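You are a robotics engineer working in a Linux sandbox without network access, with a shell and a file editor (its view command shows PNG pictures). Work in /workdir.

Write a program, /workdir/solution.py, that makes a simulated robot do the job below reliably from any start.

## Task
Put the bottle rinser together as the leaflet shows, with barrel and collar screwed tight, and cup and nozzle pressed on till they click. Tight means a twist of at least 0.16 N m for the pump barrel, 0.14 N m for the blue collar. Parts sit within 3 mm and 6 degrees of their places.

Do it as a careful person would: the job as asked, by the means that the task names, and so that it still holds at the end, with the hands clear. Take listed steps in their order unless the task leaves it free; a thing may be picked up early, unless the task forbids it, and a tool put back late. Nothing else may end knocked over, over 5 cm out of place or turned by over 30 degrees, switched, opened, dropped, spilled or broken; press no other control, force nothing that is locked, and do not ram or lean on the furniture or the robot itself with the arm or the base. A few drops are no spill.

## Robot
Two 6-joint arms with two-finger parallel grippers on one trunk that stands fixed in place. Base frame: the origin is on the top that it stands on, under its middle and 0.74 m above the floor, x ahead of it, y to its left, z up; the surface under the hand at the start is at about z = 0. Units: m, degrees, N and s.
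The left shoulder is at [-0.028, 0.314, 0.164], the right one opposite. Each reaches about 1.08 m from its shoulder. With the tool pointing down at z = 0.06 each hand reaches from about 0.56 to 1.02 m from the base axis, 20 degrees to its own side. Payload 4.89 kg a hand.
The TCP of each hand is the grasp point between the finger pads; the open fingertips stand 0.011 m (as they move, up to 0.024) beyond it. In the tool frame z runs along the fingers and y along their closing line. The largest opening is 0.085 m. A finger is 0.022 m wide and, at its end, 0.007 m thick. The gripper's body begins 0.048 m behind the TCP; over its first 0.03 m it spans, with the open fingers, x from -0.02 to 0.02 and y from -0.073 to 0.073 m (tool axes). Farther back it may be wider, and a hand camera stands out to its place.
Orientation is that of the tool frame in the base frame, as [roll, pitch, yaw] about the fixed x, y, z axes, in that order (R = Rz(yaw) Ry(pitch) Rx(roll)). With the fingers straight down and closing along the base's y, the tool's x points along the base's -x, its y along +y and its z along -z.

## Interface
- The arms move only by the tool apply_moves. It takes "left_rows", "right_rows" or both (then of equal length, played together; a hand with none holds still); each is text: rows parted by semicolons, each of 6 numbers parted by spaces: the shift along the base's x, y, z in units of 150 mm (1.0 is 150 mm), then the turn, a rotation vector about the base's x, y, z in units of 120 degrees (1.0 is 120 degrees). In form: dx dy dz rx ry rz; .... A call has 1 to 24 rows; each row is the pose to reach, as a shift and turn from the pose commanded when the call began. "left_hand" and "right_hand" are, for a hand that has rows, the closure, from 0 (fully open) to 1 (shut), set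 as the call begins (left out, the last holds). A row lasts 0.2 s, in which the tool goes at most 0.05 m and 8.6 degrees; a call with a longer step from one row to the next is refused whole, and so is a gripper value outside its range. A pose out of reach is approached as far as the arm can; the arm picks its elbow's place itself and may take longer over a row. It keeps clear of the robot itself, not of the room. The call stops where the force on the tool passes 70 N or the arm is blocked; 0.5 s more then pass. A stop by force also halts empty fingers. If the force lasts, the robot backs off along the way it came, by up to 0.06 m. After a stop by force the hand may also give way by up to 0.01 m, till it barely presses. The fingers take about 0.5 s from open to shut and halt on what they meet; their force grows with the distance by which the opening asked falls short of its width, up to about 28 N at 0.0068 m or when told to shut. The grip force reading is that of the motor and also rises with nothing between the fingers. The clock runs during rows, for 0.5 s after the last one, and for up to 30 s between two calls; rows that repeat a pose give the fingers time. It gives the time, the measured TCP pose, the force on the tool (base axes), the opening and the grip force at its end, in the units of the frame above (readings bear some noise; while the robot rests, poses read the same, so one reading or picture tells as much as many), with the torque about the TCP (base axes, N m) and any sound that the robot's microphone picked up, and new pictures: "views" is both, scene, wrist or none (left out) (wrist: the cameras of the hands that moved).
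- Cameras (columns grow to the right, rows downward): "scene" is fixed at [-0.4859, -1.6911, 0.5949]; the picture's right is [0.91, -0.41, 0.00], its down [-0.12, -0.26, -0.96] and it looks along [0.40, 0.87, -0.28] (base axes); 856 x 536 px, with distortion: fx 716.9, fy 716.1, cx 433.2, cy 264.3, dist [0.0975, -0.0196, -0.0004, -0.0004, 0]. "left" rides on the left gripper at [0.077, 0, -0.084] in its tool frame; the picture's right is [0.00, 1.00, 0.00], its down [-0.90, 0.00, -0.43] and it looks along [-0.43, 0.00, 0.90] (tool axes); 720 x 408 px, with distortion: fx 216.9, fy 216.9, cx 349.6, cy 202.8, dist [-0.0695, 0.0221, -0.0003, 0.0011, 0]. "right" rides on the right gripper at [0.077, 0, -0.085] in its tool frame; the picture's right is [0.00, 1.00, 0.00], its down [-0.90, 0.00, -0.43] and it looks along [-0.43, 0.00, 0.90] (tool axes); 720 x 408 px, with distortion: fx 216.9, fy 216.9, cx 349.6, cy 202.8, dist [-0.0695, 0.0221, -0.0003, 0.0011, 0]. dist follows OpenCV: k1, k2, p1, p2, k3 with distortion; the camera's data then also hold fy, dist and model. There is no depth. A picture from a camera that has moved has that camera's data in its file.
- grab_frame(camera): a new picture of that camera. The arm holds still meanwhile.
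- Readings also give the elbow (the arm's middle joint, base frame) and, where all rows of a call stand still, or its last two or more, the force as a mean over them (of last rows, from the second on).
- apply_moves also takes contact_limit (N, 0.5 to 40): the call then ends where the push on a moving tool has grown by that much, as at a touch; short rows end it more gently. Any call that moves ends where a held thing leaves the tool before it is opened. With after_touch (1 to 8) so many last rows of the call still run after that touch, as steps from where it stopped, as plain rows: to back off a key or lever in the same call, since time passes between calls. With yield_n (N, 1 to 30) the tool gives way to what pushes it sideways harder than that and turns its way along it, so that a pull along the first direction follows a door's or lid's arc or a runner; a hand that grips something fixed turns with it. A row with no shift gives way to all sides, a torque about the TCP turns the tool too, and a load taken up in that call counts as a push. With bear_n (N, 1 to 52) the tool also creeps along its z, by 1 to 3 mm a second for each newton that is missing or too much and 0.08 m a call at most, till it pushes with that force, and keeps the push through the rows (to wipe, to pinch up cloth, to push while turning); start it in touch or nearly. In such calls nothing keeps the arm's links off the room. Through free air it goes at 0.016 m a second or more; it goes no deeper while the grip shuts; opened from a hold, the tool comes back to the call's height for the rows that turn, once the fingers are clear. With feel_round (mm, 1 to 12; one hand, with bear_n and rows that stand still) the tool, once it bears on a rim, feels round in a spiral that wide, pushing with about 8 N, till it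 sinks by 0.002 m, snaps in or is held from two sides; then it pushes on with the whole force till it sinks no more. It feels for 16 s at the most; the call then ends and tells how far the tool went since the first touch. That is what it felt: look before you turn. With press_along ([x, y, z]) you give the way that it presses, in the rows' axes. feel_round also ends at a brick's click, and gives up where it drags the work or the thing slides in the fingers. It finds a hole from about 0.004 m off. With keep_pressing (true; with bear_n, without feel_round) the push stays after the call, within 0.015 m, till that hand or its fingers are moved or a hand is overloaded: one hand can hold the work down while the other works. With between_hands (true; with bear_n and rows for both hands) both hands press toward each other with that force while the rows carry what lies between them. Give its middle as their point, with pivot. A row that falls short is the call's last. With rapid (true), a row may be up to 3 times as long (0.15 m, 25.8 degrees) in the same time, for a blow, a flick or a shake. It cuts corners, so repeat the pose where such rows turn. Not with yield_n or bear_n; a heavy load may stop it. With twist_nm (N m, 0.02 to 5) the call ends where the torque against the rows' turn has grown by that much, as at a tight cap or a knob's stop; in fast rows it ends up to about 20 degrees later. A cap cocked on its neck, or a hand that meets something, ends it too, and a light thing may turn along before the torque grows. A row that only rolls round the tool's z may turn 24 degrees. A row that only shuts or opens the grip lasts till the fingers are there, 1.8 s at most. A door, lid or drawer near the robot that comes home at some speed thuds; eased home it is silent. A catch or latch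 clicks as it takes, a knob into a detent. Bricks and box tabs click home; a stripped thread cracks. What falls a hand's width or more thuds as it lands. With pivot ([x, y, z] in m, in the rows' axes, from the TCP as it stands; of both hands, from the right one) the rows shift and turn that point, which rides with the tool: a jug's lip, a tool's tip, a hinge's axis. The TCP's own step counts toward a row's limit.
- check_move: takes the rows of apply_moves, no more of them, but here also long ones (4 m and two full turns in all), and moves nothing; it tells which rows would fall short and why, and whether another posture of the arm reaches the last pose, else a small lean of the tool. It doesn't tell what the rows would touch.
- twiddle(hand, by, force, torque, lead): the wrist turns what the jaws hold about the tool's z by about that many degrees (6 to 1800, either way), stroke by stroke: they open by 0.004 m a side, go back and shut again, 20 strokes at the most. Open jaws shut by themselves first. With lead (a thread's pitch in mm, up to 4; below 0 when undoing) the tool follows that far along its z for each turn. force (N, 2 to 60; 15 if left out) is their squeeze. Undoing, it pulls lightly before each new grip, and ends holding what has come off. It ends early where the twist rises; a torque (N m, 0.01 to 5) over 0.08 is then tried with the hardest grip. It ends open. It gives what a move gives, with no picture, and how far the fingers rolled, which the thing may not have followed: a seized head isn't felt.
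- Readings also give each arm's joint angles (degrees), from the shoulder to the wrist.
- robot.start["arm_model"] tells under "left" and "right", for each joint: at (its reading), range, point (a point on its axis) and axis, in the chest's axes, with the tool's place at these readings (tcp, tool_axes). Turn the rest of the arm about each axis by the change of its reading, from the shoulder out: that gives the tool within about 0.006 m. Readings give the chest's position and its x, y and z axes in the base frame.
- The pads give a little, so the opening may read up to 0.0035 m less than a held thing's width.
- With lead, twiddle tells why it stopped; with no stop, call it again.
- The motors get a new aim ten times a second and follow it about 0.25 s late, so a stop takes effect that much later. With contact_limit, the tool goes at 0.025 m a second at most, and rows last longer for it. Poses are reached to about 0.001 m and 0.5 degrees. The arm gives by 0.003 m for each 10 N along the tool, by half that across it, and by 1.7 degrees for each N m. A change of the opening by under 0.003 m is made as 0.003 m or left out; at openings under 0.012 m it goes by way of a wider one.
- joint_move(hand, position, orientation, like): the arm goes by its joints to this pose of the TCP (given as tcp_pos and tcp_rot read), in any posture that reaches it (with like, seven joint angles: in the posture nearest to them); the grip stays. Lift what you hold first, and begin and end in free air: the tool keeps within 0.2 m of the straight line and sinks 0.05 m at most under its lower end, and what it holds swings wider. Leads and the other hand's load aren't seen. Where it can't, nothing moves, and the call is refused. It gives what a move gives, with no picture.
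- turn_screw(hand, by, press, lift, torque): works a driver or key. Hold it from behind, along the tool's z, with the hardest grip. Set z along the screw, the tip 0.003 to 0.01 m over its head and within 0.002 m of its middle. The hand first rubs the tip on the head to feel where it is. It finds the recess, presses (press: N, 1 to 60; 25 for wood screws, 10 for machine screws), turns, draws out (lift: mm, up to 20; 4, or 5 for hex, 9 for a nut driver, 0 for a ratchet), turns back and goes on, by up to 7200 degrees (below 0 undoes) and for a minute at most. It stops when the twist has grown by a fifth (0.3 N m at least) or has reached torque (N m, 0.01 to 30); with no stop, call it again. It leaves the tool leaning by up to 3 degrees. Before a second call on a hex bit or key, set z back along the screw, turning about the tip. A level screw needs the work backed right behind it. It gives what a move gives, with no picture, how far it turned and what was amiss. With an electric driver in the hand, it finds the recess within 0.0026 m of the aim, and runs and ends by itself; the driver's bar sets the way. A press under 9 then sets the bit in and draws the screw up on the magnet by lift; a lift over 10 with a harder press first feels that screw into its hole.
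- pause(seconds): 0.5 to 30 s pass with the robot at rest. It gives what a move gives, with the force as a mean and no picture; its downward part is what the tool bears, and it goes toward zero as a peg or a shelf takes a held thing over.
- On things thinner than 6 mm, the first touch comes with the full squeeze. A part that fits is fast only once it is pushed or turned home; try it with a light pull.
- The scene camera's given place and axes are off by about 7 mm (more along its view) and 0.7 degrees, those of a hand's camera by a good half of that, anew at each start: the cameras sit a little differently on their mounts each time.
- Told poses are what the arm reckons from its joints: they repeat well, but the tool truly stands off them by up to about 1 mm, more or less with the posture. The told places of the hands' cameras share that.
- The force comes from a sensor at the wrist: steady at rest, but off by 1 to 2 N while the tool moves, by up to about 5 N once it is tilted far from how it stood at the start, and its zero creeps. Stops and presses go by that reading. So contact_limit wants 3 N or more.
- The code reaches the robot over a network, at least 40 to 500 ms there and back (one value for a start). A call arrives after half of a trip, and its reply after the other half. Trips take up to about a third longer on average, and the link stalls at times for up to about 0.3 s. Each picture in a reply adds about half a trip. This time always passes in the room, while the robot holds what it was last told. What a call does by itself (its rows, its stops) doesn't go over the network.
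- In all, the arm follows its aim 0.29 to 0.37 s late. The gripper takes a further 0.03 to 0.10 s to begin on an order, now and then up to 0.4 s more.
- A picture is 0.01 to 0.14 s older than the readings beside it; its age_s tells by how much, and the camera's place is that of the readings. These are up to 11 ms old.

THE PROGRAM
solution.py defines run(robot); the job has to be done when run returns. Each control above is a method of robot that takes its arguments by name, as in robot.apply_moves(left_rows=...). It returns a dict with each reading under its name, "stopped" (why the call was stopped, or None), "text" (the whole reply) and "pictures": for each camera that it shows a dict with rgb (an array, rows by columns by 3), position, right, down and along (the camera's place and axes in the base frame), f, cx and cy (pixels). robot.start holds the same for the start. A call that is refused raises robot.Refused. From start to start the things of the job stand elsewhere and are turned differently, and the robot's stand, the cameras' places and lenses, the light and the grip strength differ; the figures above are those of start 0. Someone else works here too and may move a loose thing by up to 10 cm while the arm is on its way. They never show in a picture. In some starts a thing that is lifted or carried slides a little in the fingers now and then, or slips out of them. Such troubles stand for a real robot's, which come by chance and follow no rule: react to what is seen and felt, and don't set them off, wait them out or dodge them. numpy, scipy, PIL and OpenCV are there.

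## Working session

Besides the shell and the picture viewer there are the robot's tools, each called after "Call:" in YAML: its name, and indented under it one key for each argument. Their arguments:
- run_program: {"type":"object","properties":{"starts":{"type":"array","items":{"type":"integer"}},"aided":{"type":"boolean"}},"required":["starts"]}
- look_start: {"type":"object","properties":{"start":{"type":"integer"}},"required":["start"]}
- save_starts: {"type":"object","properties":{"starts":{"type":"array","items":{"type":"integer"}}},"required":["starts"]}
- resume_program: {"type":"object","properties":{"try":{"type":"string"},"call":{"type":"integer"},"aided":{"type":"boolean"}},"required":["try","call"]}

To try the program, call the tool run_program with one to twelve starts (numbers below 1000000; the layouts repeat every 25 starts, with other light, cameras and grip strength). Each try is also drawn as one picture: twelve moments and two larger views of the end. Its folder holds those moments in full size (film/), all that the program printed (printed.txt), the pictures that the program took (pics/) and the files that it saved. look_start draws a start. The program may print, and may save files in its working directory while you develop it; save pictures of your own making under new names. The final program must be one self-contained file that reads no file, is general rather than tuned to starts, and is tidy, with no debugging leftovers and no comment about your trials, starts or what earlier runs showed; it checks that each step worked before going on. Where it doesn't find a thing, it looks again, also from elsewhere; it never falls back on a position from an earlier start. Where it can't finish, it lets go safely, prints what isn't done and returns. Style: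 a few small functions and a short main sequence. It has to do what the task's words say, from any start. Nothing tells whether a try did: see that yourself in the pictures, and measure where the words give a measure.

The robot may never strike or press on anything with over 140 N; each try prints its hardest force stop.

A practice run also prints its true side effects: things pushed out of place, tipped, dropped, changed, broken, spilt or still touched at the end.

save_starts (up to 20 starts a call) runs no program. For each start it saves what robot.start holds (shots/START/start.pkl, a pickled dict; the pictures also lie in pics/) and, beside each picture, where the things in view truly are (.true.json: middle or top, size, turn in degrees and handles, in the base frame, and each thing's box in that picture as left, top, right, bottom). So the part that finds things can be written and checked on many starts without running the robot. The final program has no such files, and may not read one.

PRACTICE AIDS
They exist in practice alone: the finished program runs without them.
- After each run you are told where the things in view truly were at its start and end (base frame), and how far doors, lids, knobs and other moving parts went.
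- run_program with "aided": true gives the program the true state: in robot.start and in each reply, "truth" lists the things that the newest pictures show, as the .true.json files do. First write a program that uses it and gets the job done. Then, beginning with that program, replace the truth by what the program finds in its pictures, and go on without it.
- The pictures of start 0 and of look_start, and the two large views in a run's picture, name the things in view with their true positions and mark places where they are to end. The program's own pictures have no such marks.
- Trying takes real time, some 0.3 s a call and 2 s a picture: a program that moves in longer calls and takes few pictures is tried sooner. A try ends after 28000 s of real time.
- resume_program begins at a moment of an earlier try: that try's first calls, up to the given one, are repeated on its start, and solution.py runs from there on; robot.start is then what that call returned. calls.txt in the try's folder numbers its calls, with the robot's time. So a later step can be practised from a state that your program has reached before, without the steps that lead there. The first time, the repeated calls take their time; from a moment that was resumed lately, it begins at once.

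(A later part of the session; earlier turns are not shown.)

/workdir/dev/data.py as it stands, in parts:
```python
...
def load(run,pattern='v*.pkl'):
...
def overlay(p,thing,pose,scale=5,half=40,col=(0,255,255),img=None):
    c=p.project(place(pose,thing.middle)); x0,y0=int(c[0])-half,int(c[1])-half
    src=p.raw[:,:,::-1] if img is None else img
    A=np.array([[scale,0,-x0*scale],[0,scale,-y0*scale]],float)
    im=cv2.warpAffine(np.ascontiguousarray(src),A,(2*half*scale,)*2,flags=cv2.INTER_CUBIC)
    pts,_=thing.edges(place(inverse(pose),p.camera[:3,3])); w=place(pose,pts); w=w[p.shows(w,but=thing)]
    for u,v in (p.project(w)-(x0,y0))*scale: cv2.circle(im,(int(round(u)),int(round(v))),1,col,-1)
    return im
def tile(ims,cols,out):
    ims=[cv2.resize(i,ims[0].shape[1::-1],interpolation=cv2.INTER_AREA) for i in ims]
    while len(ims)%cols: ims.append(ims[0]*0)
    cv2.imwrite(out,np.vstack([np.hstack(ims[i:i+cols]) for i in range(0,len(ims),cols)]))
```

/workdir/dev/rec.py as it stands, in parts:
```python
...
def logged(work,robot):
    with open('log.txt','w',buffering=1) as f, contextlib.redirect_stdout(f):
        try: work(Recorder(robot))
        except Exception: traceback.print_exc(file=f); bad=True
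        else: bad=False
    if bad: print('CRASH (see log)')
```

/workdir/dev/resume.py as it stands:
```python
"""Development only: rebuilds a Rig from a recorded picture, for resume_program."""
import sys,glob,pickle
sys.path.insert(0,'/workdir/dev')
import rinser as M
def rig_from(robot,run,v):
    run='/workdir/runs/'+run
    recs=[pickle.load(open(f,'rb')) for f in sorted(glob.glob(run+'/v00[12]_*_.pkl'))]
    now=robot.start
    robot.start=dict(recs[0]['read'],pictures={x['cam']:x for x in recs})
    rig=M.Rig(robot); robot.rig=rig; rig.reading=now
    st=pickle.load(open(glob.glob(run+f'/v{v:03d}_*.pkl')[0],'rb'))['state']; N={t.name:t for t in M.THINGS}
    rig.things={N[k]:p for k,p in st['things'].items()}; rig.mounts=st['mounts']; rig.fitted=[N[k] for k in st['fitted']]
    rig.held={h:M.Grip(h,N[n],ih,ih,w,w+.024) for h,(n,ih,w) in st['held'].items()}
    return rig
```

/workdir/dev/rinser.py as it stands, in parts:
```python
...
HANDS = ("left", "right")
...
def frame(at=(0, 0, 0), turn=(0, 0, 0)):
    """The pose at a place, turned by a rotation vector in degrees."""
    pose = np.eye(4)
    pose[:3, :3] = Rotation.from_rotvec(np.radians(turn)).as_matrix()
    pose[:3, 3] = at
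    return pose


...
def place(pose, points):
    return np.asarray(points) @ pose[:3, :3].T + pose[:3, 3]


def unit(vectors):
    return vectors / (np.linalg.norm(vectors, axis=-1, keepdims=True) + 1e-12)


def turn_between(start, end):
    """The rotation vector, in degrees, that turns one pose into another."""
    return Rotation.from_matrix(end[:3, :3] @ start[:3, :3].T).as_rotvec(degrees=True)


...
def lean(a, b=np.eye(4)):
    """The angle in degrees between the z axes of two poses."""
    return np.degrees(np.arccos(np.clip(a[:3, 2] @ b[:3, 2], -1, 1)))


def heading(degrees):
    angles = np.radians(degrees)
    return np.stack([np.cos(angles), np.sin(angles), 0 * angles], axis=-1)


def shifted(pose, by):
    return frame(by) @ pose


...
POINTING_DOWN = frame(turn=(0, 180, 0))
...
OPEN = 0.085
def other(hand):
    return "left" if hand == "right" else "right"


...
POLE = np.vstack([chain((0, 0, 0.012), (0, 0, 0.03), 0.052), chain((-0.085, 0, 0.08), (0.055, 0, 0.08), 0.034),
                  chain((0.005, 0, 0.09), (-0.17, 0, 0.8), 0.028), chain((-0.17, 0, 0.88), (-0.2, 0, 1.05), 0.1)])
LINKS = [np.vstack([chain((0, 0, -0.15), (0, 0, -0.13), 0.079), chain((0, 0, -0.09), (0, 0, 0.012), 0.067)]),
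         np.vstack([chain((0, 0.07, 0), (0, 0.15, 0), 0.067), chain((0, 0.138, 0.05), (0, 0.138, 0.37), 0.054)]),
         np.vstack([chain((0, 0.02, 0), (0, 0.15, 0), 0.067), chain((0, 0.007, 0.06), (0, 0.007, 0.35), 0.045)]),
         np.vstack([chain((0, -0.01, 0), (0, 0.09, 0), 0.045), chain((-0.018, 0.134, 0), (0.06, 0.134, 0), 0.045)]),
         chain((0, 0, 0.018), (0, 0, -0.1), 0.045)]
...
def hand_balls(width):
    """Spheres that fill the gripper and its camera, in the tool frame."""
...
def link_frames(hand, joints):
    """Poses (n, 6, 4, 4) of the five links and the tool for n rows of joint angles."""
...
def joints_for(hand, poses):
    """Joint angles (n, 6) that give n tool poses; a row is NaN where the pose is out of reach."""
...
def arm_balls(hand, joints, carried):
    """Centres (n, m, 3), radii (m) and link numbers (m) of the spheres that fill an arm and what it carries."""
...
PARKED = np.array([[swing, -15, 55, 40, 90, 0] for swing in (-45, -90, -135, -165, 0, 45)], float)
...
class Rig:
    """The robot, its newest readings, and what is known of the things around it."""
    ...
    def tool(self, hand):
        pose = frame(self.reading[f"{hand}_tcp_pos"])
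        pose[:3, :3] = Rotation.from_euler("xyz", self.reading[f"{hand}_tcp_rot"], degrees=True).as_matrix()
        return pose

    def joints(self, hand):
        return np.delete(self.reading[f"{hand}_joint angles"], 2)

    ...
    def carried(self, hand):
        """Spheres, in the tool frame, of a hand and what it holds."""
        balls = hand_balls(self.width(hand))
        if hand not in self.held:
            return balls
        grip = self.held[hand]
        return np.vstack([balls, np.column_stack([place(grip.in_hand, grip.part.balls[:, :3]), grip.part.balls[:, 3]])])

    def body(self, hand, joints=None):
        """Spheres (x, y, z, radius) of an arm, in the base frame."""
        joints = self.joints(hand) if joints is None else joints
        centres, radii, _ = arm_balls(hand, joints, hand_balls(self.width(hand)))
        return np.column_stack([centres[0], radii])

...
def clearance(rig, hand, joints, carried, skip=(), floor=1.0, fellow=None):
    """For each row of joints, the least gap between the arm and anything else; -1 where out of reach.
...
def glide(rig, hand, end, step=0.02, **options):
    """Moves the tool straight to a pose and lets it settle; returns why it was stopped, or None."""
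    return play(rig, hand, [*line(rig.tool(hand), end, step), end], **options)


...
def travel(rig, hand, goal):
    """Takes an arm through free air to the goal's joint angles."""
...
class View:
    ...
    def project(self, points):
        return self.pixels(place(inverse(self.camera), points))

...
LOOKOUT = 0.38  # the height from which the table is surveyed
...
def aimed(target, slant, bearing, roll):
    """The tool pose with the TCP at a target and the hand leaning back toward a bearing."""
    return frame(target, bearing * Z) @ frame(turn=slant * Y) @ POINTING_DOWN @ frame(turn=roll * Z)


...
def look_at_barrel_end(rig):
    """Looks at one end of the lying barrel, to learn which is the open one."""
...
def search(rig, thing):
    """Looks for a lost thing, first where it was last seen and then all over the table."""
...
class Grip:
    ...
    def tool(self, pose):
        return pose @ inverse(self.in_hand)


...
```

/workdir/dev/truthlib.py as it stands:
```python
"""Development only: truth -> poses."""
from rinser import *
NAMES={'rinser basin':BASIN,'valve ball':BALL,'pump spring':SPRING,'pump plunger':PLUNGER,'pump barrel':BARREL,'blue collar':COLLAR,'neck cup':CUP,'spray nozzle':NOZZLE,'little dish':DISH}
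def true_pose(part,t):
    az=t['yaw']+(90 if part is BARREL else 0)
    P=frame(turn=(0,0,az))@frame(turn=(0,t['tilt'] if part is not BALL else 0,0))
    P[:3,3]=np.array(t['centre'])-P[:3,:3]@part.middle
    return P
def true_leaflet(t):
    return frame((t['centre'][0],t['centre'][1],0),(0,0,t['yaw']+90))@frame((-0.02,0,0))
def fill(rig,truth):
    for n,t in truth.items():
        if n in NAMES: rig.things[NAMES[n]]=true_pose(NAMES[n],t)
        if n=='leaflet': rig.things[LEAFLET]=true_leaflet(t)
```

```bash
cd /workdir; cat runs/016_start50/log.txt | cut -c1-700; grep -n '#10[4-9]\|#11' runs/015_start53/log.txt | cut -c1-200 | head
```

```text
t: 249.3
left_tcp_pos: [0.3257, 0.4964, 0.6325]
left_tcp_rot: [-180.0, -0.1, -135.0]
left_wrist_force: [0.1, 0.3, 0.1]
left_ft_torque: [-0.05, 0.01, 0.0]
left_width: 0.0853
left_grip_force: 0.1
left_joint angles: [-45.1, -15.0, 0.0, 55.0, 39.9, 90.0, 0.0]
left_elbow: [-0.0129, 0.3371, 0.575]
right_tcp_pos: [-0.1065, -0.4433, 0.0579]
right_tcp_rot: [-179.6, -55.2, -20.1]
right_wrist_force: [0.2, -1.8, -2.6]
right_ft_torque: [0.09, -0.3, 0.16]
right_width: 0.076
right_grip_force: 0.0
right_joint angles: [150.9, 4.4, 0.0, 137.8, 87.4, 97.8, -5.2]
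right_elbow: [0.0281, -0.4099, 0.5879]
right joints allow a turn about the tool's z of: [180.0, -170.0]
chest position: [0.0001, -0.0001, 0.1638]
chest axes: [[1.0, 0.0, 0.0], [0.0, 1.0, 0.0], [0.0, 0.0, 1.0]]
[[ 0.539 -0.34   0.77  -0.061]
 [-0.195 -0.941 -0.278 -0.46 ]
 [ 0.819 -0.    -0.574  0.023]
 [ 0.     0.     0.     1.   ]] [[149.12857939   4.46298595 147.02155411  96.9864355   99.00233496
   -6.3689997 ]]
NOTE #1 t=251.7 ["right hand out of reach, approached as far as the arm can: row 8 (row 8: the arm would meet the robot's body; short by 0.004 m and 0.0 degrees)"]
t: 251.7
left_tcp_pos: [0.3257, 0.4964, 0.6325]
left_tcp_rot: [-180.0, -0.1, -135.0]
left_wrist_force: [0.3, 0.1, 0.3]
left_ft_torque: [-0.02, 0.04, 0.0]
left_width: 0.0853
left_grip_force: 0.1
left_joint angles: [-45.1, -15.0, 0.0, 55.0, 39.9, 90.0, 0.0]
left_elbow: [-0.0129, 0.3371, 0.575]
right_tcp_pos: [-0.0796, -0.4531, 0.036]
right_tcp_rot: [179.6, -54.8, -19.5]
right_wrist_force: [0.3, -1.8, -2.8]
right_ft_torque: [0.1, -0.33, 0.16]
right_width: 0.076
right_grip_force: 0.1
right_joint angles: [149.8, 4.1, 0.0, 143.5, 93.3, 98.4, -6.2]
right_elbow: [0.03, -0.4111, 0.5879]
right hand out of reach, approached as far as the arm can: row 8 (row 8: the arm would meet the robot's body; short by 0.004 m and 0.0 degrees)
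right joints allow a turn about the tool's z of: [0.0, -100.0]
chest position: [0.0001, -0.0001, 0.1638]
chest axes: [[1.0, 0.0, 0.0], [0.0, 1.0, 0.0], [0.0, 0.0, 1.0]]
[0.02543269]
5:      [v005 #11]
60:      [v028 #104]
62:      #106 t=280.2 l {'contact_limit': 3} pos=[0.3993, 0.1607, 0.0264] rot=[-179.9, 33.0, 100.1] F=[-0.6, 0.7, 0.6] T=[-0.09, -0.09, 0.04] w=0.0452  stopped in row 11 (left hand): the force on the 
64:      #107 t=281.6 l {'left_hand': 0.325} pos=[0.3993, 0.1607, 0.0263] rot=[-179.9, 33.0, 100.1] F=[-0.5, 0.6, -0.2] T=[-0.1, -0.06, 0.01] w=0.0576  
```

```bash
cd /workdir; cat > solution.py <<'E'
import sys,time
sys.path.insert(0,'/workdir/dev')
from rinser import *
from rec import logged
from resume import rig_from
def ask(rig,hand,poses):
    now=rig.tool(hand)
    rows=[np.r_[(p-now)[:3,3]/0.15,turn_between(now,p)/120] for p in poses]
    t=time.time()
    try: d=rig.robot._r.check_move(**{hand+'_rows':"; ".join(" ".join(f"{v:.6f}" for v in r) for r in rows)})
    except Exception as e: print('refused',e); return
    print(time.time()-t,{k:v for k,v in d.items() if k not in('pictures','truth')})
def work(robot):
    rig=rig_from(robot,'015_start53',28)
    print(rig.reading['text'])
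    for k in range(2):
        try: look_at_barrel_end(rig)
        except Trouble as t: print(t)
        print(rig.reading['text'])
        print(clearance(rig,'left',rig.joints('left'),rig.carried('left')))
    now=rig.tool('left')
    ask(rig,'left',[shifted(now,0.1*Z)])
    ask(rig,'left',[frame((0.12,0.3,z))@POINTING_DOWN for z in (0.3,0.2,0.1,0.03)])
    ask(rig,'left',[frame((0.12,y,0.03))@POINTING_DOWN for y in (0.1,0.15,0.2,0.25,0.3,0.35,0.2,0.1)])
    ask(rig,'left',[frame((x,0,0.03))@POINTING_DOWN for x in (0.3,0.2,0.15,0.1,0.05,0.2)])
def run(robot): logged(work,robot)
E
```

```text
(no output)
```

Call:
resume_program:
  try: "015_start53"
  call: 108

```text
start 53: the program ran to its end; ended at 297 s after 7 calls; force stops 0; side effects: none; picture: runs/017_start53/film.png
truly, at the start (base frame, m): rinser basin middle [0.243, -0.167, 0.026], turned -88.0 degrees; valve ball middle [0.14, 0.007, 0.008], turned 10.0 degrees; pump spring middle [0.209, 0.275, 0.03], turned -14.0 degrees; pump plunger middle [0.44, -0.067, 0.041], turned 48.0 degrees; pump barrel middle [0.281, 0.056, 0.017], turned -86.0 degrees; blue collar middle [0.24, -0.471, 0.01], turned 67.0 degrees; neck cup middle [0.354, -0.423, 0.018], turned 75.0 degrees; spray nozzle middle [0.245, -0.381, 0.008], turned 124.0 degrees; leaflet middle [0.549, -0.341, 0.133], turned -93.0 degrees; little dish middle [0.21, 0.12, 0.004], turned -90.0 degrees
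truly, at the end (base frame, m): rinser basin middle [0.243, -0.167, 0.026], turned -88.0 degrees; pump spring middle [0.209, 0.275, 0.03], turned -14.0 degrees; pump plunger middle [0.44, -0.067, 0.041], turned 48.0 degrees; pump barrel middle [0.281, 0.056, 0.017], turned -86.0 degrees; blue collar middle [0.4, 0.155, 0.01], turned 91.0 degrees; neck cup middle [0.354, -0.423, 0.018], turned 75.0 degrees; spray nozzle middle [0.471, 0.051, 0.026], turned 85.0 degrees; little dish middle [0.21, 0.12, 0.004], turned -90.0 degrees
```

```bash
cd /workdir; grep -vE '^(right_|chest|left_(wrist|ft|width|grip|elbow))' runs/017_start53/log.txt | cut -c1-900
```

```text
t: 284.5
left_tcp_pos: [0.3917, 0.2031, 0.0936]
left_tcp_rot: [-179.9, 33.0, 100.1]
left_joint angles: [-9.0, -10.2, 0.0, 147.3, 137.6, 57.0, -88.8]
left joints allow a turn about the tool's z of: [80.0, -260.0]
NOTE #2 t=292.5 ["left hand out of reach, approached as far as the arm can: row 20 (row 20: the arm would meet the robot's body; short by 0.011 m and 0.0 degrees)"]
the left arm did not arrive: None
t: 292.5
left_tcp_pos: [0.2208, 0.1161, 0.1506]
left_tcp_rot: [-153.6, 24.0, -174.4]
left_joint angles: [34.4, -33.5, 0.0, 158.8, 159.9, 83.9, 36.2]
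left hand out of reach, approached as far as the arm can: row 20 (row 20: the arm would meet the robot's body; short by 0.011 m and 0.0 degrees)
left joints allow a turn about the tool's z of: [210.0, 0.0]
[0.02516486]
NOTE #3 t=295.2 ["left hand out of reach, approached as far as the arm can: row 1 (row 1: the arm would meet the robot's body; short by 0.011 m and 0.0 degrees)"]
the left arm did not arrive: None
t: 295.2
left_tcp_pos: [0.2208, 0.1161, 0.1506]
left_tcp_rot: [-153.6, 23.9, -174.4]
left_joint angles: [34.4, -33.5, 0.0, 158.8, 159.8, 83.8, 36.2]
left hand out of reach, approached as far as the arm can: row 1 (row 1: the arm would meet the robot's body; short by 0.011 m and 0.0 degrees)
left joints allow a turn about the tool's z of: [210.0, 0.0]
[0.02516661]
0.39016246795654297 {'stopped': None, 'text': 'every row is in reach', 'every row is in reach': ''}
1.0767326354980469 {'stopped': None, 'text': "left hand would fall short: row 2, 3, 4 (row 2: the arm would meet the robot's body; short by 0.07 m and 0.0 degrees; no clear posture reaches the last pose from here)", 'left hand would fall short': "row 2, 3, 4 (row 2: the arm would meet the robot's body; short by 0.07 m and 0.0 degrees; no clear posture reaches the last pose from here)"}
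0.542243480682373 {'stopped': None, 'text': "left hand would fall short: row 3, 4, 5, 6, 7 (row 3: the arm would meet the robot's body; short by 0.021 m and 0.0 degrees; another posture of the arm reaches the last pose)", 'left hand would fall short': "row 3, 4, 5, 6, 7 (row 3: the arm would meet the robot's body; short by 0.021 m and 0.0 degrees; another posture of the arm reaches the last pose)"}
0.41317200660705566 {'stopped': None, 'text': "left hand would fall short: row 4, 5, 6 (row 4: the arm would meet the robot's body; short by 0.009 m and 0.0 degrees; another posture of the arm reaches the last pose)", 'left hand would fall short': "row 4, 5, 6 (row 4: the arm would meet the robot's body; short by 0.009 m and 0.0 degrees; another posture of the arm reaches the last pose)"}
```

```bash
cd /workdir/dev; export OMP_NUM_THREADS=1; cat > selfgap.py <<'E'
"""Development only: gaps of an arm to the robot itself, by pair of groups."""
from rinser import *
def pairs(hand,j,w=OPEN):
    c,r,l=arm_balls(hand,j,hand_balls(w)); c=c[0]; out={}
    for a in range(6):
        out[f'P{a}']=(cdist(c[l==a],POLE[:,:3])-r[l==a,None]-POLE[:,3]).min()
        for b in range(a+2,6): out[f'{a}{b}']=(cdist(c[l==a],c[l==b])-r[l==a,None]-r[l==b]).min()
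    return out
if __name__=='__main__':
    for h,j,w in (('right',[149.8,4.1,143.5,93.3,98.4,-6.2],.076),('left',[34.4,-33.5,158.8,159.9,83.9,36.2],.058),
        *[('left',joints_for('left',frame(p)@POINTING_DOWN)[0],.058) for p in ((0.12,0.179,0.03),(0.12,0.3,0.27),(0.109,0,0.03))]):
        print(np.round(j),{k:round(v,3) for k,v in pairs(h,np.array(j),w).items() if v<.07})
E
python selfgap.py | sed 's/np.float64//g'
```

```text
[150.   4. 144.  93.  98.  -6.] {'05': (0.031), '15': (0.047), '35': (0.045)}
[ 34. -34. 159. 160.  84.  36.] {'02': (0.037), '03': (0.032), '13': (0.025), '35': (0.045)}
[ 43. -22. 159. 137.  90.  43.] {'02': (0.038), '03': (0.034), '13': (0.027), '35': (0.045)}
[nan nan nan nan nan nan] {}
[ 65.   9. 134. 143.  90.  65.] {'P3': (0.059), '35': (0.045), 'P4': (0.028), 'P5': (-0.017)}
```

```bash
cd /workdir; cat > solution.py <<'E'
import sys,time,re,pickle
sys.path.insert(0,'/workdir/dev')
from rinser import *
from rec import logged
from selfgap import pairs
def gaps(rig,hand,j):
    g=pairs(hand,j); g.pop('35'); g.pop('24',None)
    c,r,l=arm_balls(hand,j,hand_balls(OPEN)); c=c[0]; F=rig.body(other(hand)); n=len(LINKS[0])
    for a in range(1,6):
        d=cdist(c[l==a],F[:,:3])-r[l==a,None]-F[:,3]
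        g[f'F{a}']=d[:,:n].min(); g[f'O{a}']=d[:,n:].min()
    return g
def work(robot):
    rig=Rig(robot); rng=np.random.default_rng(1); out=[]
    for hand in HANDS: glide(rig, hand, shifted(rig.tool(hand), (LOOKOUT - rig.tool(hand)[2, 3]) * Z), 0.04)
    travel(rig,'left',PARKED[1]); hand='right'
    low=lambda j:min(v for k,v in gaps(rig,hand,j).items() if k[0]!='P' and k!='P0')
    while len(out)<260:
        kind=len(out)%5
        centre=np.array([0.06,0.42 if kind==4 else -0.42,0]); b=rng.uniform(-180,180) if kind<4 else rng.uniform(-120,-30)
        P=aimed(centre+rng.uniform(.09,.3)*heading(b)+rng.choice([0.02,0.03,0.1,0.2])*Z,rng.choice([0,0,20,33,45,55]),rng.uniform(0,360),rng.choice([0,180,90,270]))
        poses=[shifted(P,s*heading(b)) for s in np.linspace(.11,-0.03,15)]
        J=joints_for(hand,poses); ok=~np.isnan(J).any(1)
        if not ok[:8].all(): continue
        n=len(ok) if ok.all() else np.argmin(ok); J=J[:n]; poses=poses[:n]
        if np.ptp(J,axis=0).max()>70 or low(J[0])<.055 or low(J[-1])>.035: continue
        if min(v for j in J for k,v in gaps(rig,hand,j).items() if k[0]=='P' and k!='P0')<0.02: continue
        way=np.linspace(rig.joints(hand),J[0],10)[1:-1]
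        if min(low(j) for j in way)<.05: continue
        allp=[*link_frames(hand,way)[:,-1],*poses]; now=rig.tool(hand)
        rows=[np.r_[(p-now)[:3,3]/0.15,turn_between(now,p)/120] for p in allp]
        try: t=robot._r.check_move(right_rows="; ".join(" ".join(f"{v:.6f}" for v in r) for r in rows))['text']
        except Exception as e: print('refused',e); continue
        out.append((J,np.array(poses),t,rig.joints('left')))
    pickle.dump(out,open('probe.pkl','wb'))
def run(robot): logged(work,robot)
E
```

```text
(no output)
```

Call:
run_program:
  starts: [1]

```text
start 1: the program ran to its end; ended at 111 s after 263 calls; force stops 0; side effects: none; picture: runs/018_start1/film.png
truly, at the start (base frame, m): rinser basin middle [0.386, -0.066, 0.026], turned 178.0 degrees; valve ball middle [0.185, -0.08, 0.008], turned -160.0 degrees; pump spring middle [0.522, 0.227, 0.03], turned 178.0 degrees; pump plunger middle [0.219, 0.074, 0.041], turned 151.0 degrees; pump barrel middle [0.596, 0.082, 0.017], turned -90.0 degrees; blue collar middle [0.301, -0.351, 0.01], turned 51.0 degrees; neck cup middle [0.415, -0.235, 0.018], turned -14.0 degrees; spray nozzle middle [0.339, -0.47, 0.008], turned 93.0 degrees; leaflet middle [0.642, -0.339, 0.133], turned -92.0 degrees; little dish middle [0.31, 0.12, 0.004], turned -90.0 degrees
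truly, at the end (base frame, m): rinser basin middle [0.386, -0.066, 0.026], turned 178.0 degrees; valve ball middle [0.185, -0.08, 0.008], turned -160.0 degrees; pump spring middle [0.522, 0.227, 0.03], turned 178.0 degrees; pump plunger middle [0.219, 0.074, 0.041], turned 151.0 degrees; pump barrel middle [0.596, 0.082, 0.017], turned -90.0 degrees; blue collar middle [0.301, -0.351, 0.01], turned 51.0 degrees; neck cup middle [0.415, -0.235, 0.018], turned -14.0 degrees; spray nozzle middle [0.339, -0.47, 0.008], turned 93.0 degrees; leaflet middle [0.642, -0.339, 0.133], turned -92.0 degrees
```

```bash
cd /workdir/dev; export OMP_NUM_THREADS=1; cat > /tmp/pr.py <<'E'
import sys,re,pickle; sys.path.insert(0,'/workdir/dev')
from rinser import *
from selfgap import pairs
def gaps(j,jl):
    g=pairs('right',j); g.pop('35'); g.pop('24',None); g.pop('P0')
    c,r,l=arm_balls('right',j,hand_balls(OPEN)); c=c[0]; c2,r2,l2=arm_balls('left',jl,hand_balls(OPEN)); F=np.column_stack([c2[0],r2]); n=len(LINKS[0])
    for a in range(1,6):
        d=cdist(c[l==a],F[:,:3])-r[l==a,None]-F[:,3]
        g[f'F{a}']=d[:,:n].min(); g[f'O{a}']=d[:,n:].min()
    return g
D=pickle.load(open('/workdir/runs/018_start1/probe.pkl','rb')); ok=[];bad=[]; other=0
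for J,P,t,jl in D:
    m=re.search(r'\(row (\d+): ([^;]*); short by ([\d.]+) m',t)
    k=int(m.group(1))-9 if m else len(J)
    if m and (k<1 or 'body' not in m.group(2)): other+=1; print(t[:150]) if other<6 else 0; continue
    ok+= [gaps(j,jl) for j in J[:k]]
    if m:
        f=min(float(m.group(3))/0.01,1); j=J[k]+(J[k-1]-J[k])*f; bad.append((gaps(j,jl),j))
print(len(ok),len(bad),other)
keys=list(ok[0]); lo={k:min(g[k] for g in ok) for k in keys}
print('least passed',{k:round(float(v),3) for k,v in lo.items() if v<.08})
from collections import defaultdict
B=defaultdict(list)
for g,j in bad:
    k=min(g,key=g.get); B[k].append(round(float(g[k])*1000))
for k,v in B.items(): print(k,sorted(v))
pickle.dump((ok,bad),open('/tmp/okbad.pkl','wb'))
E
python /tmp/pr.py
```

```text
right hand would fall short: row 4, 5, 6, 9, 10, 11, 12, 13, 14, 15, 16 (row 4: the arm would meet the robot's body; short by 0.014 m and 2.0 degrees;
right hand would fall short: row 22, 23 (row 22: the arm would meet the other arm; short by 0.004 m and 0.0 degrees; no clear posture reaches the last
right hand would fall short: row 9, 10, 11, 12, 13, 14, 15, 16, 17, 18, 19, 20, 21, 22, 23 (row 9: joint 6 at its end (1 is at the shoulder); short by
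right hand would fall short: row 5, 6, 7, 8, 9, 10, 11, 12, 13, 14, 15, 16, 17, 18, 19, 20, 21, 22, 23 (row 5: the arm would meet the robot's body; sh
right hand would fall short: row 19, 20, 21, 22, 23 (row 19: the arm would meet the other arm; short by 0.007 m and 0.0 degrees; no clear posture reac
1550 95 123
least passed {'02': 0.035, '03': 0.03, '04': 0.075, '05': 0.001, '13': 0.021, '14': 0.041, '15': 0.008, 'P2': 0.023, '25': 0.051, 'P3': 0.037, 'P4': 0.04, 'P5': 0.021, 'O3': 0.008, 'F4': 0.057, 'O4': -0.007, 'F5': 0.014, 'O5': 0.001}
13 [18, 21, 23, 24, 25, 25, 25, 25, 25, 25, 25, 26, 26, 26, 26, 26, 27, 27, 27, 27, 27, 28, 29, 29]
05 [1, 13, 13, 13, 13, 16, 17, 20, 21, 21, 21, 23, 23, 23, 25, 27]
15 [2, 6, 8, 8, 8, 9, 9, 9, 9, 10, 10, 10, 11, 12, 12, 12, 13, 13, 14, 14, 14, 14, 14, 15, 15, 15, 15, 15, 16, 17, 17, 17, 18, 18, 18, 19, 19, 20, 20, 21, 21, 21, 21, 22, 22, 23, 25, 26, 26, 26]
F5 [14, 17, 26, 32]
O5 [16]
```

```bash
cd /workdir/dev; export OMP_NUM_THREADS=1; cat >> /tmp/pr.py <<'E'
from collections import Counter
import json
st=pickle.load(open('/workdir/shots/1/start.pkl','rb'))
P0=frame(st['right_tcp_pos']); P0[:3,:3]=Rotation.from_euler('xyz',st['right_tcp_rot'],degrees=True).as_matrix(); P0[2,3]=LOOKOUT
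j0=joints_for('right',P0)[0]
C=defaultdict(list)
for J,P,t,jl in D:
    m=re.search(r'\(row (\d+): ([^;]*); short by ([\d.]+) m',t)
    if not m: continue
    k=int(m.group(1))-9
    if k>=1 and 'body' in m.group(2): continue
    allj=np.vstack([np.linspace(j0,J[0],10)[:-1],J]); r=k+9
    g=[gaps(j,jl) for j in np.linspace(allj[r-1],allj[r],5)]; g={key:min(x[key] for x in g) for key in g[0]}
    key=min(g,key=g.get); C[m.group(2)[:40],key].append(round(float(g[key])*1000) if 'joint' not in m.group(2) else allj[r].round().astype(int).tolist())
for k,v in C.items(): print(k,sorted(v)[:40])
E
python /tmp/pr.py | tail -n +13
```

```text
("the arm would meet the robot's body", 'P5') [-56, -51, -49, -47, -43, -39, -38, -36, -35, -34, -32, -32, -31, -31, -30, -25, -24, -22, -21, -21, -20, -19, -19, -18, -18, -18, -17, -14, -14, -13, -9]
('the arm would meet the other arm', 'O4') [-14, -2, 0, 2, 7, 10, 10, 11, 14, 16, 18, 22, 27]
('joint 6 at its end (1 is at the shoulder', '25') [[-132, 0, 112, 64, 99, 74], [-108, -11, 117, 98, 119, 75], [-107, -17, 138, 135, 98, 95], [-107, 4, 127, 131, 90, 101], [-102, -17, 130, 120, 102, 103], [-97, 13, 139, 150, 123, 93], [-96, 20, 124, 89, 80, 97], [-95, -5, 114, 69, 84, 87], [-95, 12, 115, 96, 114, 103], [-94, -4, 110, 77, 114, 102], [-88, -6, 136, 130, 90, 101], [-86, -22, 129, 107, 90, 108], [-86, 8, 116, 85, 80, 91], [-84, -21, 116, 83, 95, 109], [-81, -3, 132, 105, 101, 124], [-50, 10, 134, 103, 111, 158], [-49, -7, 127, 103, 93, 152], [-43, 6, 137, 112, 103, 160], [44, 61, 40, 54, 71, -145], [46, 40, 70, 92, 80, -151]]
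('joint 6 at its end (1 is at the shoulder', '13') [[-148, -2, 147, 122, 65, 47], [-136, -5, 151, 146, 90, 59], [-124, -2, 141, 140, 90, 79], [-88, -5, 151, 146, 90, 99], [-70, -15, 138, 138, 85, 128], [-39, 7, 139, 146, 90, 151], [-32, 0, 144, 144, 90, 148]]
('joint 6 at its end (1 is at the shoulder', 'P5') [[58, 29, 106, 99, 60, -145], [60, -26, 139, 98, 81, -132], [63, 25, 110, 122, 75, -132]]
('the arm would meet the other arm', 'F5') [-6, 2, 2, 5]
('joint 6 at its end (1 is at the shoulder', 'P2') [[65, 35, 102, 148, 106, -126]]
("the arm would meet the robot's body", 'P3') [-61, -60, -57, -56, -36, -30, -27, -21]
('joint 6 at its end (1 is at the shoulder', 'O4') [[61, 24, 104, 128, 90, -142], [63, 29, 103, 132, 90, -138], [65, 35, 94, 129, 90, -120]]
("the arm would meet the robot's body", 'P4') [-68, -66, -64, -61, -61, -58, -56, -47, -44, -37, -30, 55]
('joint 6 at its end (1 is at the shoulder', 'O5') [[37, 24, 116, 156, 43, -140], [49, 57, 42, 60, 65, -152], [53, 31, 87, 118, 90, -144]]
('the arm would meet the other arm', 'O3') [12]
('the arm would meet the other arm', 'O5') [-11, 10, 13, 15, 21]
('joint 6 at its end (1 is at the shoulder', 'P4') [[66, -26, 134, 100, 132, -129], [103, -40, 141, 96, 50, -85]]
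("the arm would meet the robot's body", '15') [68]
("the arm would meet the robot's body", '25') [75]
("the arm would meet the robot's body", '05') [91]
('joint 1, 6 at its end (1 is at the shoul', '25') [[-155, 8, 138, 126, 117, 40]]
('joint 6 at its end (1 is at the shoulder', '15') [[-121, -42, 137, 96, 90, 79], [-97, -44, 138, 94, 90, 88], [-78, -8, 133, 95, 56, 104], [156, -47, 139, 92, 90, -25]]
('joint 6 at its end (1 is at the shoulder', 'F5') [[70, 21, 103, 132, 74, -134]]
('joint 6 at its end (1 is at the shoulder', 'P3') [[80, 22, 101, 123, 90, -109]]
```

```bash
cd /workdir/dev; export OMP_NUM_THREADS=1; cat > /tmp/pr2.py <<'E'
import sys,re,pickle; sys.path.insert(0,'/workdir/dev')
from rinser import *
ok,bad=pickle.load(open('/tmp/okbad.pkl','rb'))
bad.append(({'05':0.031},np.array([149.8,4.1,143.5,93.3,98.4,-6.2])))
for key in('05','F5','15'):
  for g,j in bad:
    if min(g,key=g.get)!=key: continue
    F=link_frames('right',j)[0]; T=F[-1]
    s=np.linspace(0,-.242,50); ax=T[:3,3]+np.outer(s,T[:3,2])
    if key=='15': seg=place(F[1],np.linspace((0,.138,0),(0,.138,.425),86))
    else: seg=np.linspace((.06,-.42 if key=='05' else .42,0),(.06,-.42 if key=='05' else .42,.164),40)
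    d=cdist(ax,seg); a,b=np.unravel_index(d.argmin(),d.shape)
    v=T[:3,:3].T@unit(seg[b]-ax[a])
    print(key,round(g[key]*1000),'d',round(d.min()*1000),'s',round(s[a]*1000),'b',b,'z',round(T[2,3]*1000),'slant',round(lean(T,POINTING_DOWN)),'dir',v.round(2))
E
python /tmp/pr2.py
```

```text
05 27 d 127 s 0 b 5 z 20 slant 55 dir [-0.88  0.28  0.39]
05 21 d 139 s 0 b 7 z 30 slant 45 dir [0.13 0.7  0.7 ]
05 20 d 145 s 0 b 7 z 30 slant 33 dir [ 0.32 -0.79  0.52]
05 23 d 140 s 0 b 7 z 30 slant 55 dir [ 0.43 -0.66  0.62]
05 1 d 98 s 0 b 5 z 20 slant 55 dir [ 0.55 -0.32  0.77]
05 21 d 113 s 0 b 39 z 200 slant 45 dir [0.94 0.3  0.15]
05 17 d 144 s 0 b 5 z 20 slant 55 dir [-0.29 -0.87  0.4 ]
05 21 d 142 s 0 b 7 z 30 slant 45 dir [0.47 0.74 0.48]
05 13 d 123 s 0 b 5 z 20 slant 33 dir [0.71 0.54 0.45]
05 25 d 150 s 0 b 5 z 20 slant 33 dir [-0.04  0.84  0.54]
05 13 d 152 s 0 b 39 z 200 slant 45 dir [ 0.35 -0.94 -0.01]
05 13 d 155 s -10 b 25 z 100 slant 55 dir [-0.01  1.   -0.01]
05 16 d 137 s 0 b 5 z 20 slant 45 dir [-0.21  0.7   0.69]
05 23 d 138 s 0 b 7 z 30 slant 33 dir [ 0.7  -0.59  0.39]
05 23 d 128 s 0 b 39 z 200 slant 45 dir [0.33 0.6  0.73]
05 13 d 146 s 0 b 39 z 200 slant 55 dir [ 0.23 -0.97  0.11]
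05 31 d 144 s 0 b 9 z 36 slant 55 dir [ 0.5  -0.54  0.68]
F5 17 d 171 s -5 b 5 z 20 slant 55 dir [-0.01  1.    0.  ]
F5 32 d 157 s 0 b 7 z 30 slant 20 dir [-0.52 -0.83  0.19]
F5 14 d 129 s 0 b 5 z 20 slant 55 dir [-0.44 -0.64  0.62]
F5 26 d 175 s -25 b 13 z 30 slant 0 dir [0.28 0.96 0.  ]
15 16 d 163 s -59 b 0 z 100 slant 20 dir [-0.11  0.99 -0.01]
15 26 d 143 s 0 b 0 z 200 slant 0 dir [ 0.11 -0.96  0.25]
15 14 d 106 s 0 b 1 z 200 slant 55 dir [-0.74  0.1   0.66]
15 21 d 130 s 0 b 0 z 200 slant 0 dir [0.65 0.71 0.28]
15 12 d 105 s 0 b 0 z 200 slant 33 dir [ 0.92 -0.36  0.18]
15 10 d 139 s -79 b 0 z 30 slant 45 dir [-0.8   0.59  0.01]
15 6 d 139 s 0 b 0 z 200 slant 33 dir [-0.04 -0.94  0.33]
15 10 d 159 s -40 b 0 z 30 slant 45 dir [0.96 0.29 0.01]
15 14 d 127 s 0 b 0 z 200 slant 20 dir [-0.49  0.68  0.55]
15 26 d 143 s 0 b 0 z 200 slant 0 dir [ 0.06 -0.97  0.25]
15 8 d 150 s -49 b 0 z 30 slant 55 dir [ 0.86 -0.51  0.  ]
15 13 d 113 s 0 b 0 z 200 slant 45 dir [-0.71  0.22  0.67]
15 21 d 160 s -64 b 0 z 100 slant 0 dir [0.34 0.94 0.  ]
15 26 d 180 s -114 b 0 z 30 slant 20 dir [ 0.92 -0.4  -0.01]
15 21 d 139 s -35 b 0 z 100 slant 20 dir [ 0.71 -0.7   0.02]
15 15 d 112 s 0 b 0 z 200 slant 0 dir [ 0.87 -0.38  0.32]
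15 15 d 105 s 0 b 0 z 200 slant 0 dir [ 0.91 -0.24  0.34]
15 9 d 140 s -64 b 0 z 100 slant 0 dir [ 0.74 -0.68  0.  ]
15 12 d 176 s -64 b 0 z 100 slant 0 dir [ 1.   -0.06  0.  ]
15 9 d 121 s -30 b 0 z 100 slant 33 dir [-0.82 -0.58 -0.01]
15 10 d 170 s -69 b 0 z 20 slant 33 dir [ 0.94 -0.35  0.01]
15 22 d 127 s 0 b 0 z 100 slant 55 dir [0.73 0.66 0.16]
15 18 d 159 s -10 b 0 z 30 slant 55 dir [ 0.2   0.98 -0.  ]
15 23 d 131 s -10 b 0 z 100 slant 33 dir [-0.75  0.66 -0.02]
15 8 d 180 s -74 b 0 z 100 slant 20 dir [ 0.99  0.12 -0.01]
15 19 d 141 s -54 b 0 z 200 slant 45 dir [-0.73 -0.68  0.01]
15 17 d 159 s -15 b 0 z 30 slant 55 dir [-0.24 -0.97  0.01]
15 22 d 164 s -64 b 0 z 100 slant 0 dir [ 0.12 -0.99  0.  ]
15 9 d 154 s -99 b 0 z 100 slant 55 dir [ 0.05 -1.   -0.01]
15 25 d 119 s 0 b 0 z 100 slant 45 dir [0.85 0.51 0.09]
15 11 d 95 s 0 b 0 z 200 slant 33 dir [-0.84 -0.12  0.53]
15 12 d 165 s -64 b 0 z 100 slant 0 dir [ 0.91 -0.42  0.  ]
15 15 d 112 s 0 b 0 z 200 slant 0 dir [ 0.87 -0.38  0.32]
15 9 d 130 s -40 b 0 z 100 slant 45 dir [-0.92 -0.4   0.01]
15 15 d 162 s -64 b 0 z 100 slant 20 dir [ 0.03 -1.   -0.01]
15 21 d 160 s -84 b 0 z 30 slant 20 dir [-0.1  -0.99 -0.  ]
15 18 d 129 s 0 b 0 z 200 slant 0 dir [-0.68  0.68  0.28]
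15 2 d 173 s -104 b 0 z 100 slant 20 dir [ 0.81  0.59 -0.01]
15 18 d 100 s 0 b 0 z 100 slant 45 dir [0.98 0.18 0.08]
15 14 d 144 s -64 b 0 z 100 slant 0 dir [-0.96  0.27  0.  ]
15 20 d 163 s -64 b 0 z 100 slant 0 dir [-0.02 -1.    0.  ]
15 20 d 103 s 0 b 1 z 200 slant 55 dir [ 0.43 -0.24  0.87]
15 19 d 162 s -64 b 0 z 100 slant 0 dir [-0.06 -1.    0.  ]
15 8 d 164 s -64 b 0 z 100 slant 0 dir [0.9  0.43 0.  ]
15 14 d 181 s -79 b 0 z 30 slant 20 dir [ 1.   -0.09  0.01]
15 13 d 178 s -99 b 0 z 100 slant 33 dir [ 0.18 -0.98  0.01]
15 17 d 97 s 0 b 0 z 200 slant 45 dir [0.8  0.08 0.6 ]
15 14 d 136 s 0 b 0 z 200 slant 33 dir [ 0.05 -0.94  0.35]
15 15 d 143 s -64 b 0 z 100 slant 0 dir [-0.9   0.43  0.  ]
15 17 d 161 s -35 b 0 z 20 slant 55 dir [ 0.36  0.93 -0.01]
```

```bash
cd /workdir/dev; export OMP_NUM_THREADS=1; cat > /tmp/held.py <<'E'
import sys,re; sys.path.insert(0,'/workdir/dev')
from data import *
ims=[]
for run,vs in (('015_start58',(28,32,33,42,45,46)),('015_start59',(50,51,52,55)),('015_start61',(25,28))):
    for v in vs:
        rig,pics=load(run,f'v{v:03d}_*.pkl'); p=pics[0]; g=p.rig.held[p.hand]
        im=overlay(p,g.part,p.tool@g.in_hand,scale=2,half=100,col=(0,0,255))
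        cv2.putText(im,run[-2:]+f' v{v}',(3,14),0,.5,(0,255,255),1); ims.append(im)
tile(ims,4,'/tmp/held.png')
E
python /tmp/held.py
```

```text
(no output)
```

View /tmp/held.png

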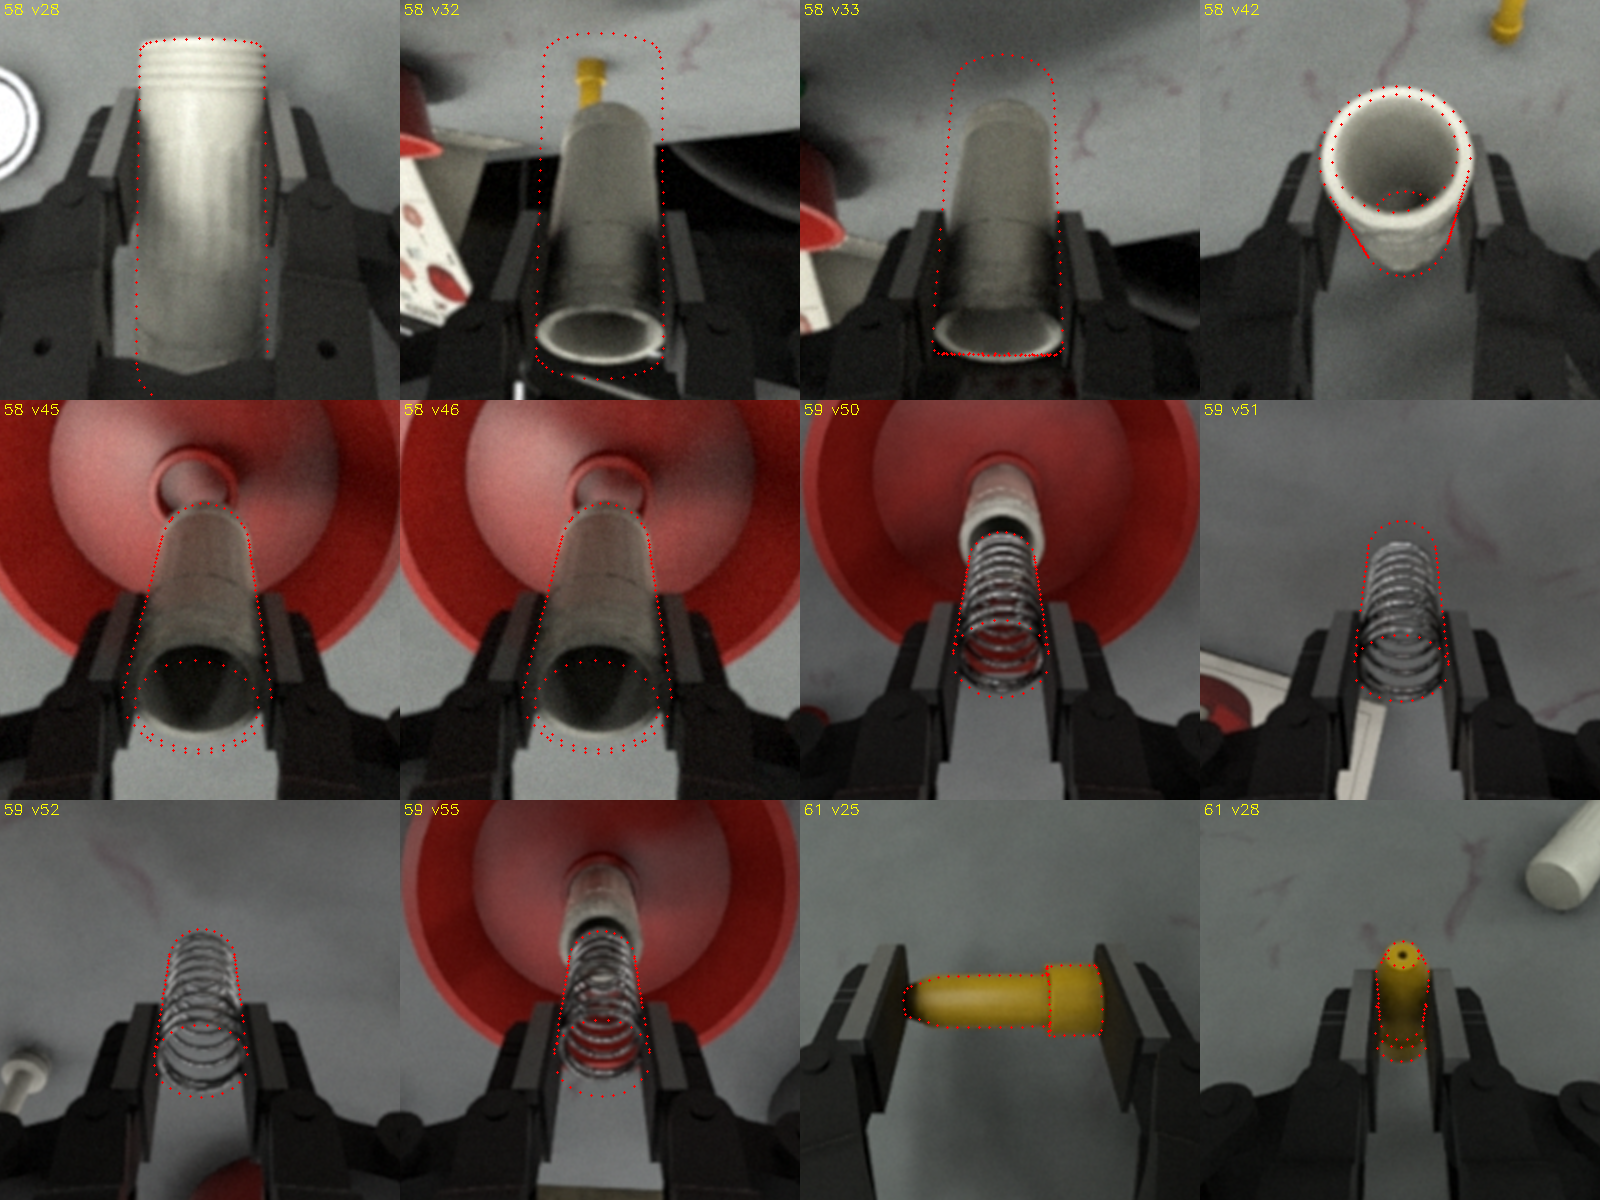

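```bash
cd /workdir/dev; export OMP_NUM_THREADS=1; cat > /tmp/bore.py <<'E'
import sys,re; sys.path.insert(0,'/workdir/dev')
from data import *
ims=[]
for s in (57,59,61,63,65,66):
    run=f'015_start{s}'
    for tag in('ball','spring'):
        fs=sorted(glob.glob(f'/workdir/runs/{run}/v*_{tag}.pkl'))[-2:]
        for f in fs:
            rig,pics=load(run,os.path.basename(f)); p=pics[0]
            c=p.project(p.rig.things[BASIN][:3,3]+0.06*Z); x0,y0=int(c[0])-40,int(c[1])-40
            im=cv2.warpAffine(np.ascontiguousarray(p.raw[:,:,::-1]),np.array([[3,0,-3*x0],[0,3,-3*y0]],float),(240,240),flags=cv2.INTER_CUBIC)
            cv2.putText(im,f'{s} {tag}',(3,14),0,.5,(0,255,255),1); ims.append(im)
tile(ims,8,'/tmp/bore.png')
E
python /tmp/bore.py; cd ..; for f in runs/01[45]*/log.txt; do grep '^stroke' $f | awk '$3>0.1{printf "%s %s %s %s | ",$2,$3,$4,$5}'; grep -c '^stroke' $f; done; grep -B7 -A3 'is not in the fingers' runs/015_start59/log.txt runs/014_start64/log.txt | cut -c1-210
```

```text
barrel 0.53 -5.5  | collar 0.44 -4.8  | 8
barrel 0.67 -0.8  | collar 0.64 -1.6  | 8
barrel 0.33 -4.5  | collar 0.71 -3.9  | 8
0
0
barrel 0.32 0.6  | collar 0.72 -1.7  | 8
0
0
0
0
barrel 0.41 -1.9 -1.8 | collar 0.41 0.3 0.3 | 8
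0
barrel 0.35 -0.6 -0.5 | collar 0.67 -1.4 -1.1 | 8
barrel 0.59 -0.2 -0.4 | collar 0.66 -0.1 -0.5 | 8
barrel 0.21 -2.7 -2.7 | barrel 0.35 -4.5 -4.5 | collar 0.49 -1.0 -0.4 | 9
barrel 0.6 -1.0 -0.7 | collar 0.3 -1.3 -1.3 | 8
barrel 0.25 -2.4 -2.5 | barrel 0.56 -4.9 -4.2 | collar 0.62 -0.2 0.2 | 9
0
runs/015_start59/log.txt-      [v024 #67]
runs/015_start59/log.txt-review basin 0 0.7 [-0.1 -0.2 -0. ] 0
runs/015_start59/log.txt-review spring 0 0.67 [-0.4 -1.   0. ] 0
runs/015_start59/log.txt-review nozzle 0 0.85 [-0.6 -0.2  0. ] 94
runs/015_start59/log.txt-      #69 t=182.9 r {'contact_limit': 5} pos=[0.3552, -0.1727, 0.0274] rot=[179.6, -44.8, -119.5] F=[-1.9, -0.7, 1.0] T=[0.17, -0.23, 0.15] w=0.038  
runs/015_start59/log.txt-      #71 t=185.2 r {'right_hand': 1.0} pos=[0.3552, -0.1725, 0.0275] rot=[-179.9, -45.2, -119.8] F=[-1.6, -0.2, 1.6] T=[0.15, -0.19, 0.15] w=0.0141  
runs/015_start59/log.txt-      #72 t=186.8 r {} pos=[0.3551, -0.1733, 0.0774] rot=[-179.9, -45.1, -119.8] F=[-1.7, -0.8, 0.3] T=[0.12, -0.19, 0.11] w=0.0  stopped in row 4 (right hand): the held thing left the 
runs/015_start59/log.txt:Trying again: the nozzle is not in the fingers.
runs/015_start59/log.txt-      [v025 #73]
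runs/015_start59/log.txt-      [v026 #76]
runs/015_start59/log.txt-spot nozzle 0.56 [ 0.392 -0.272  0.008]
```

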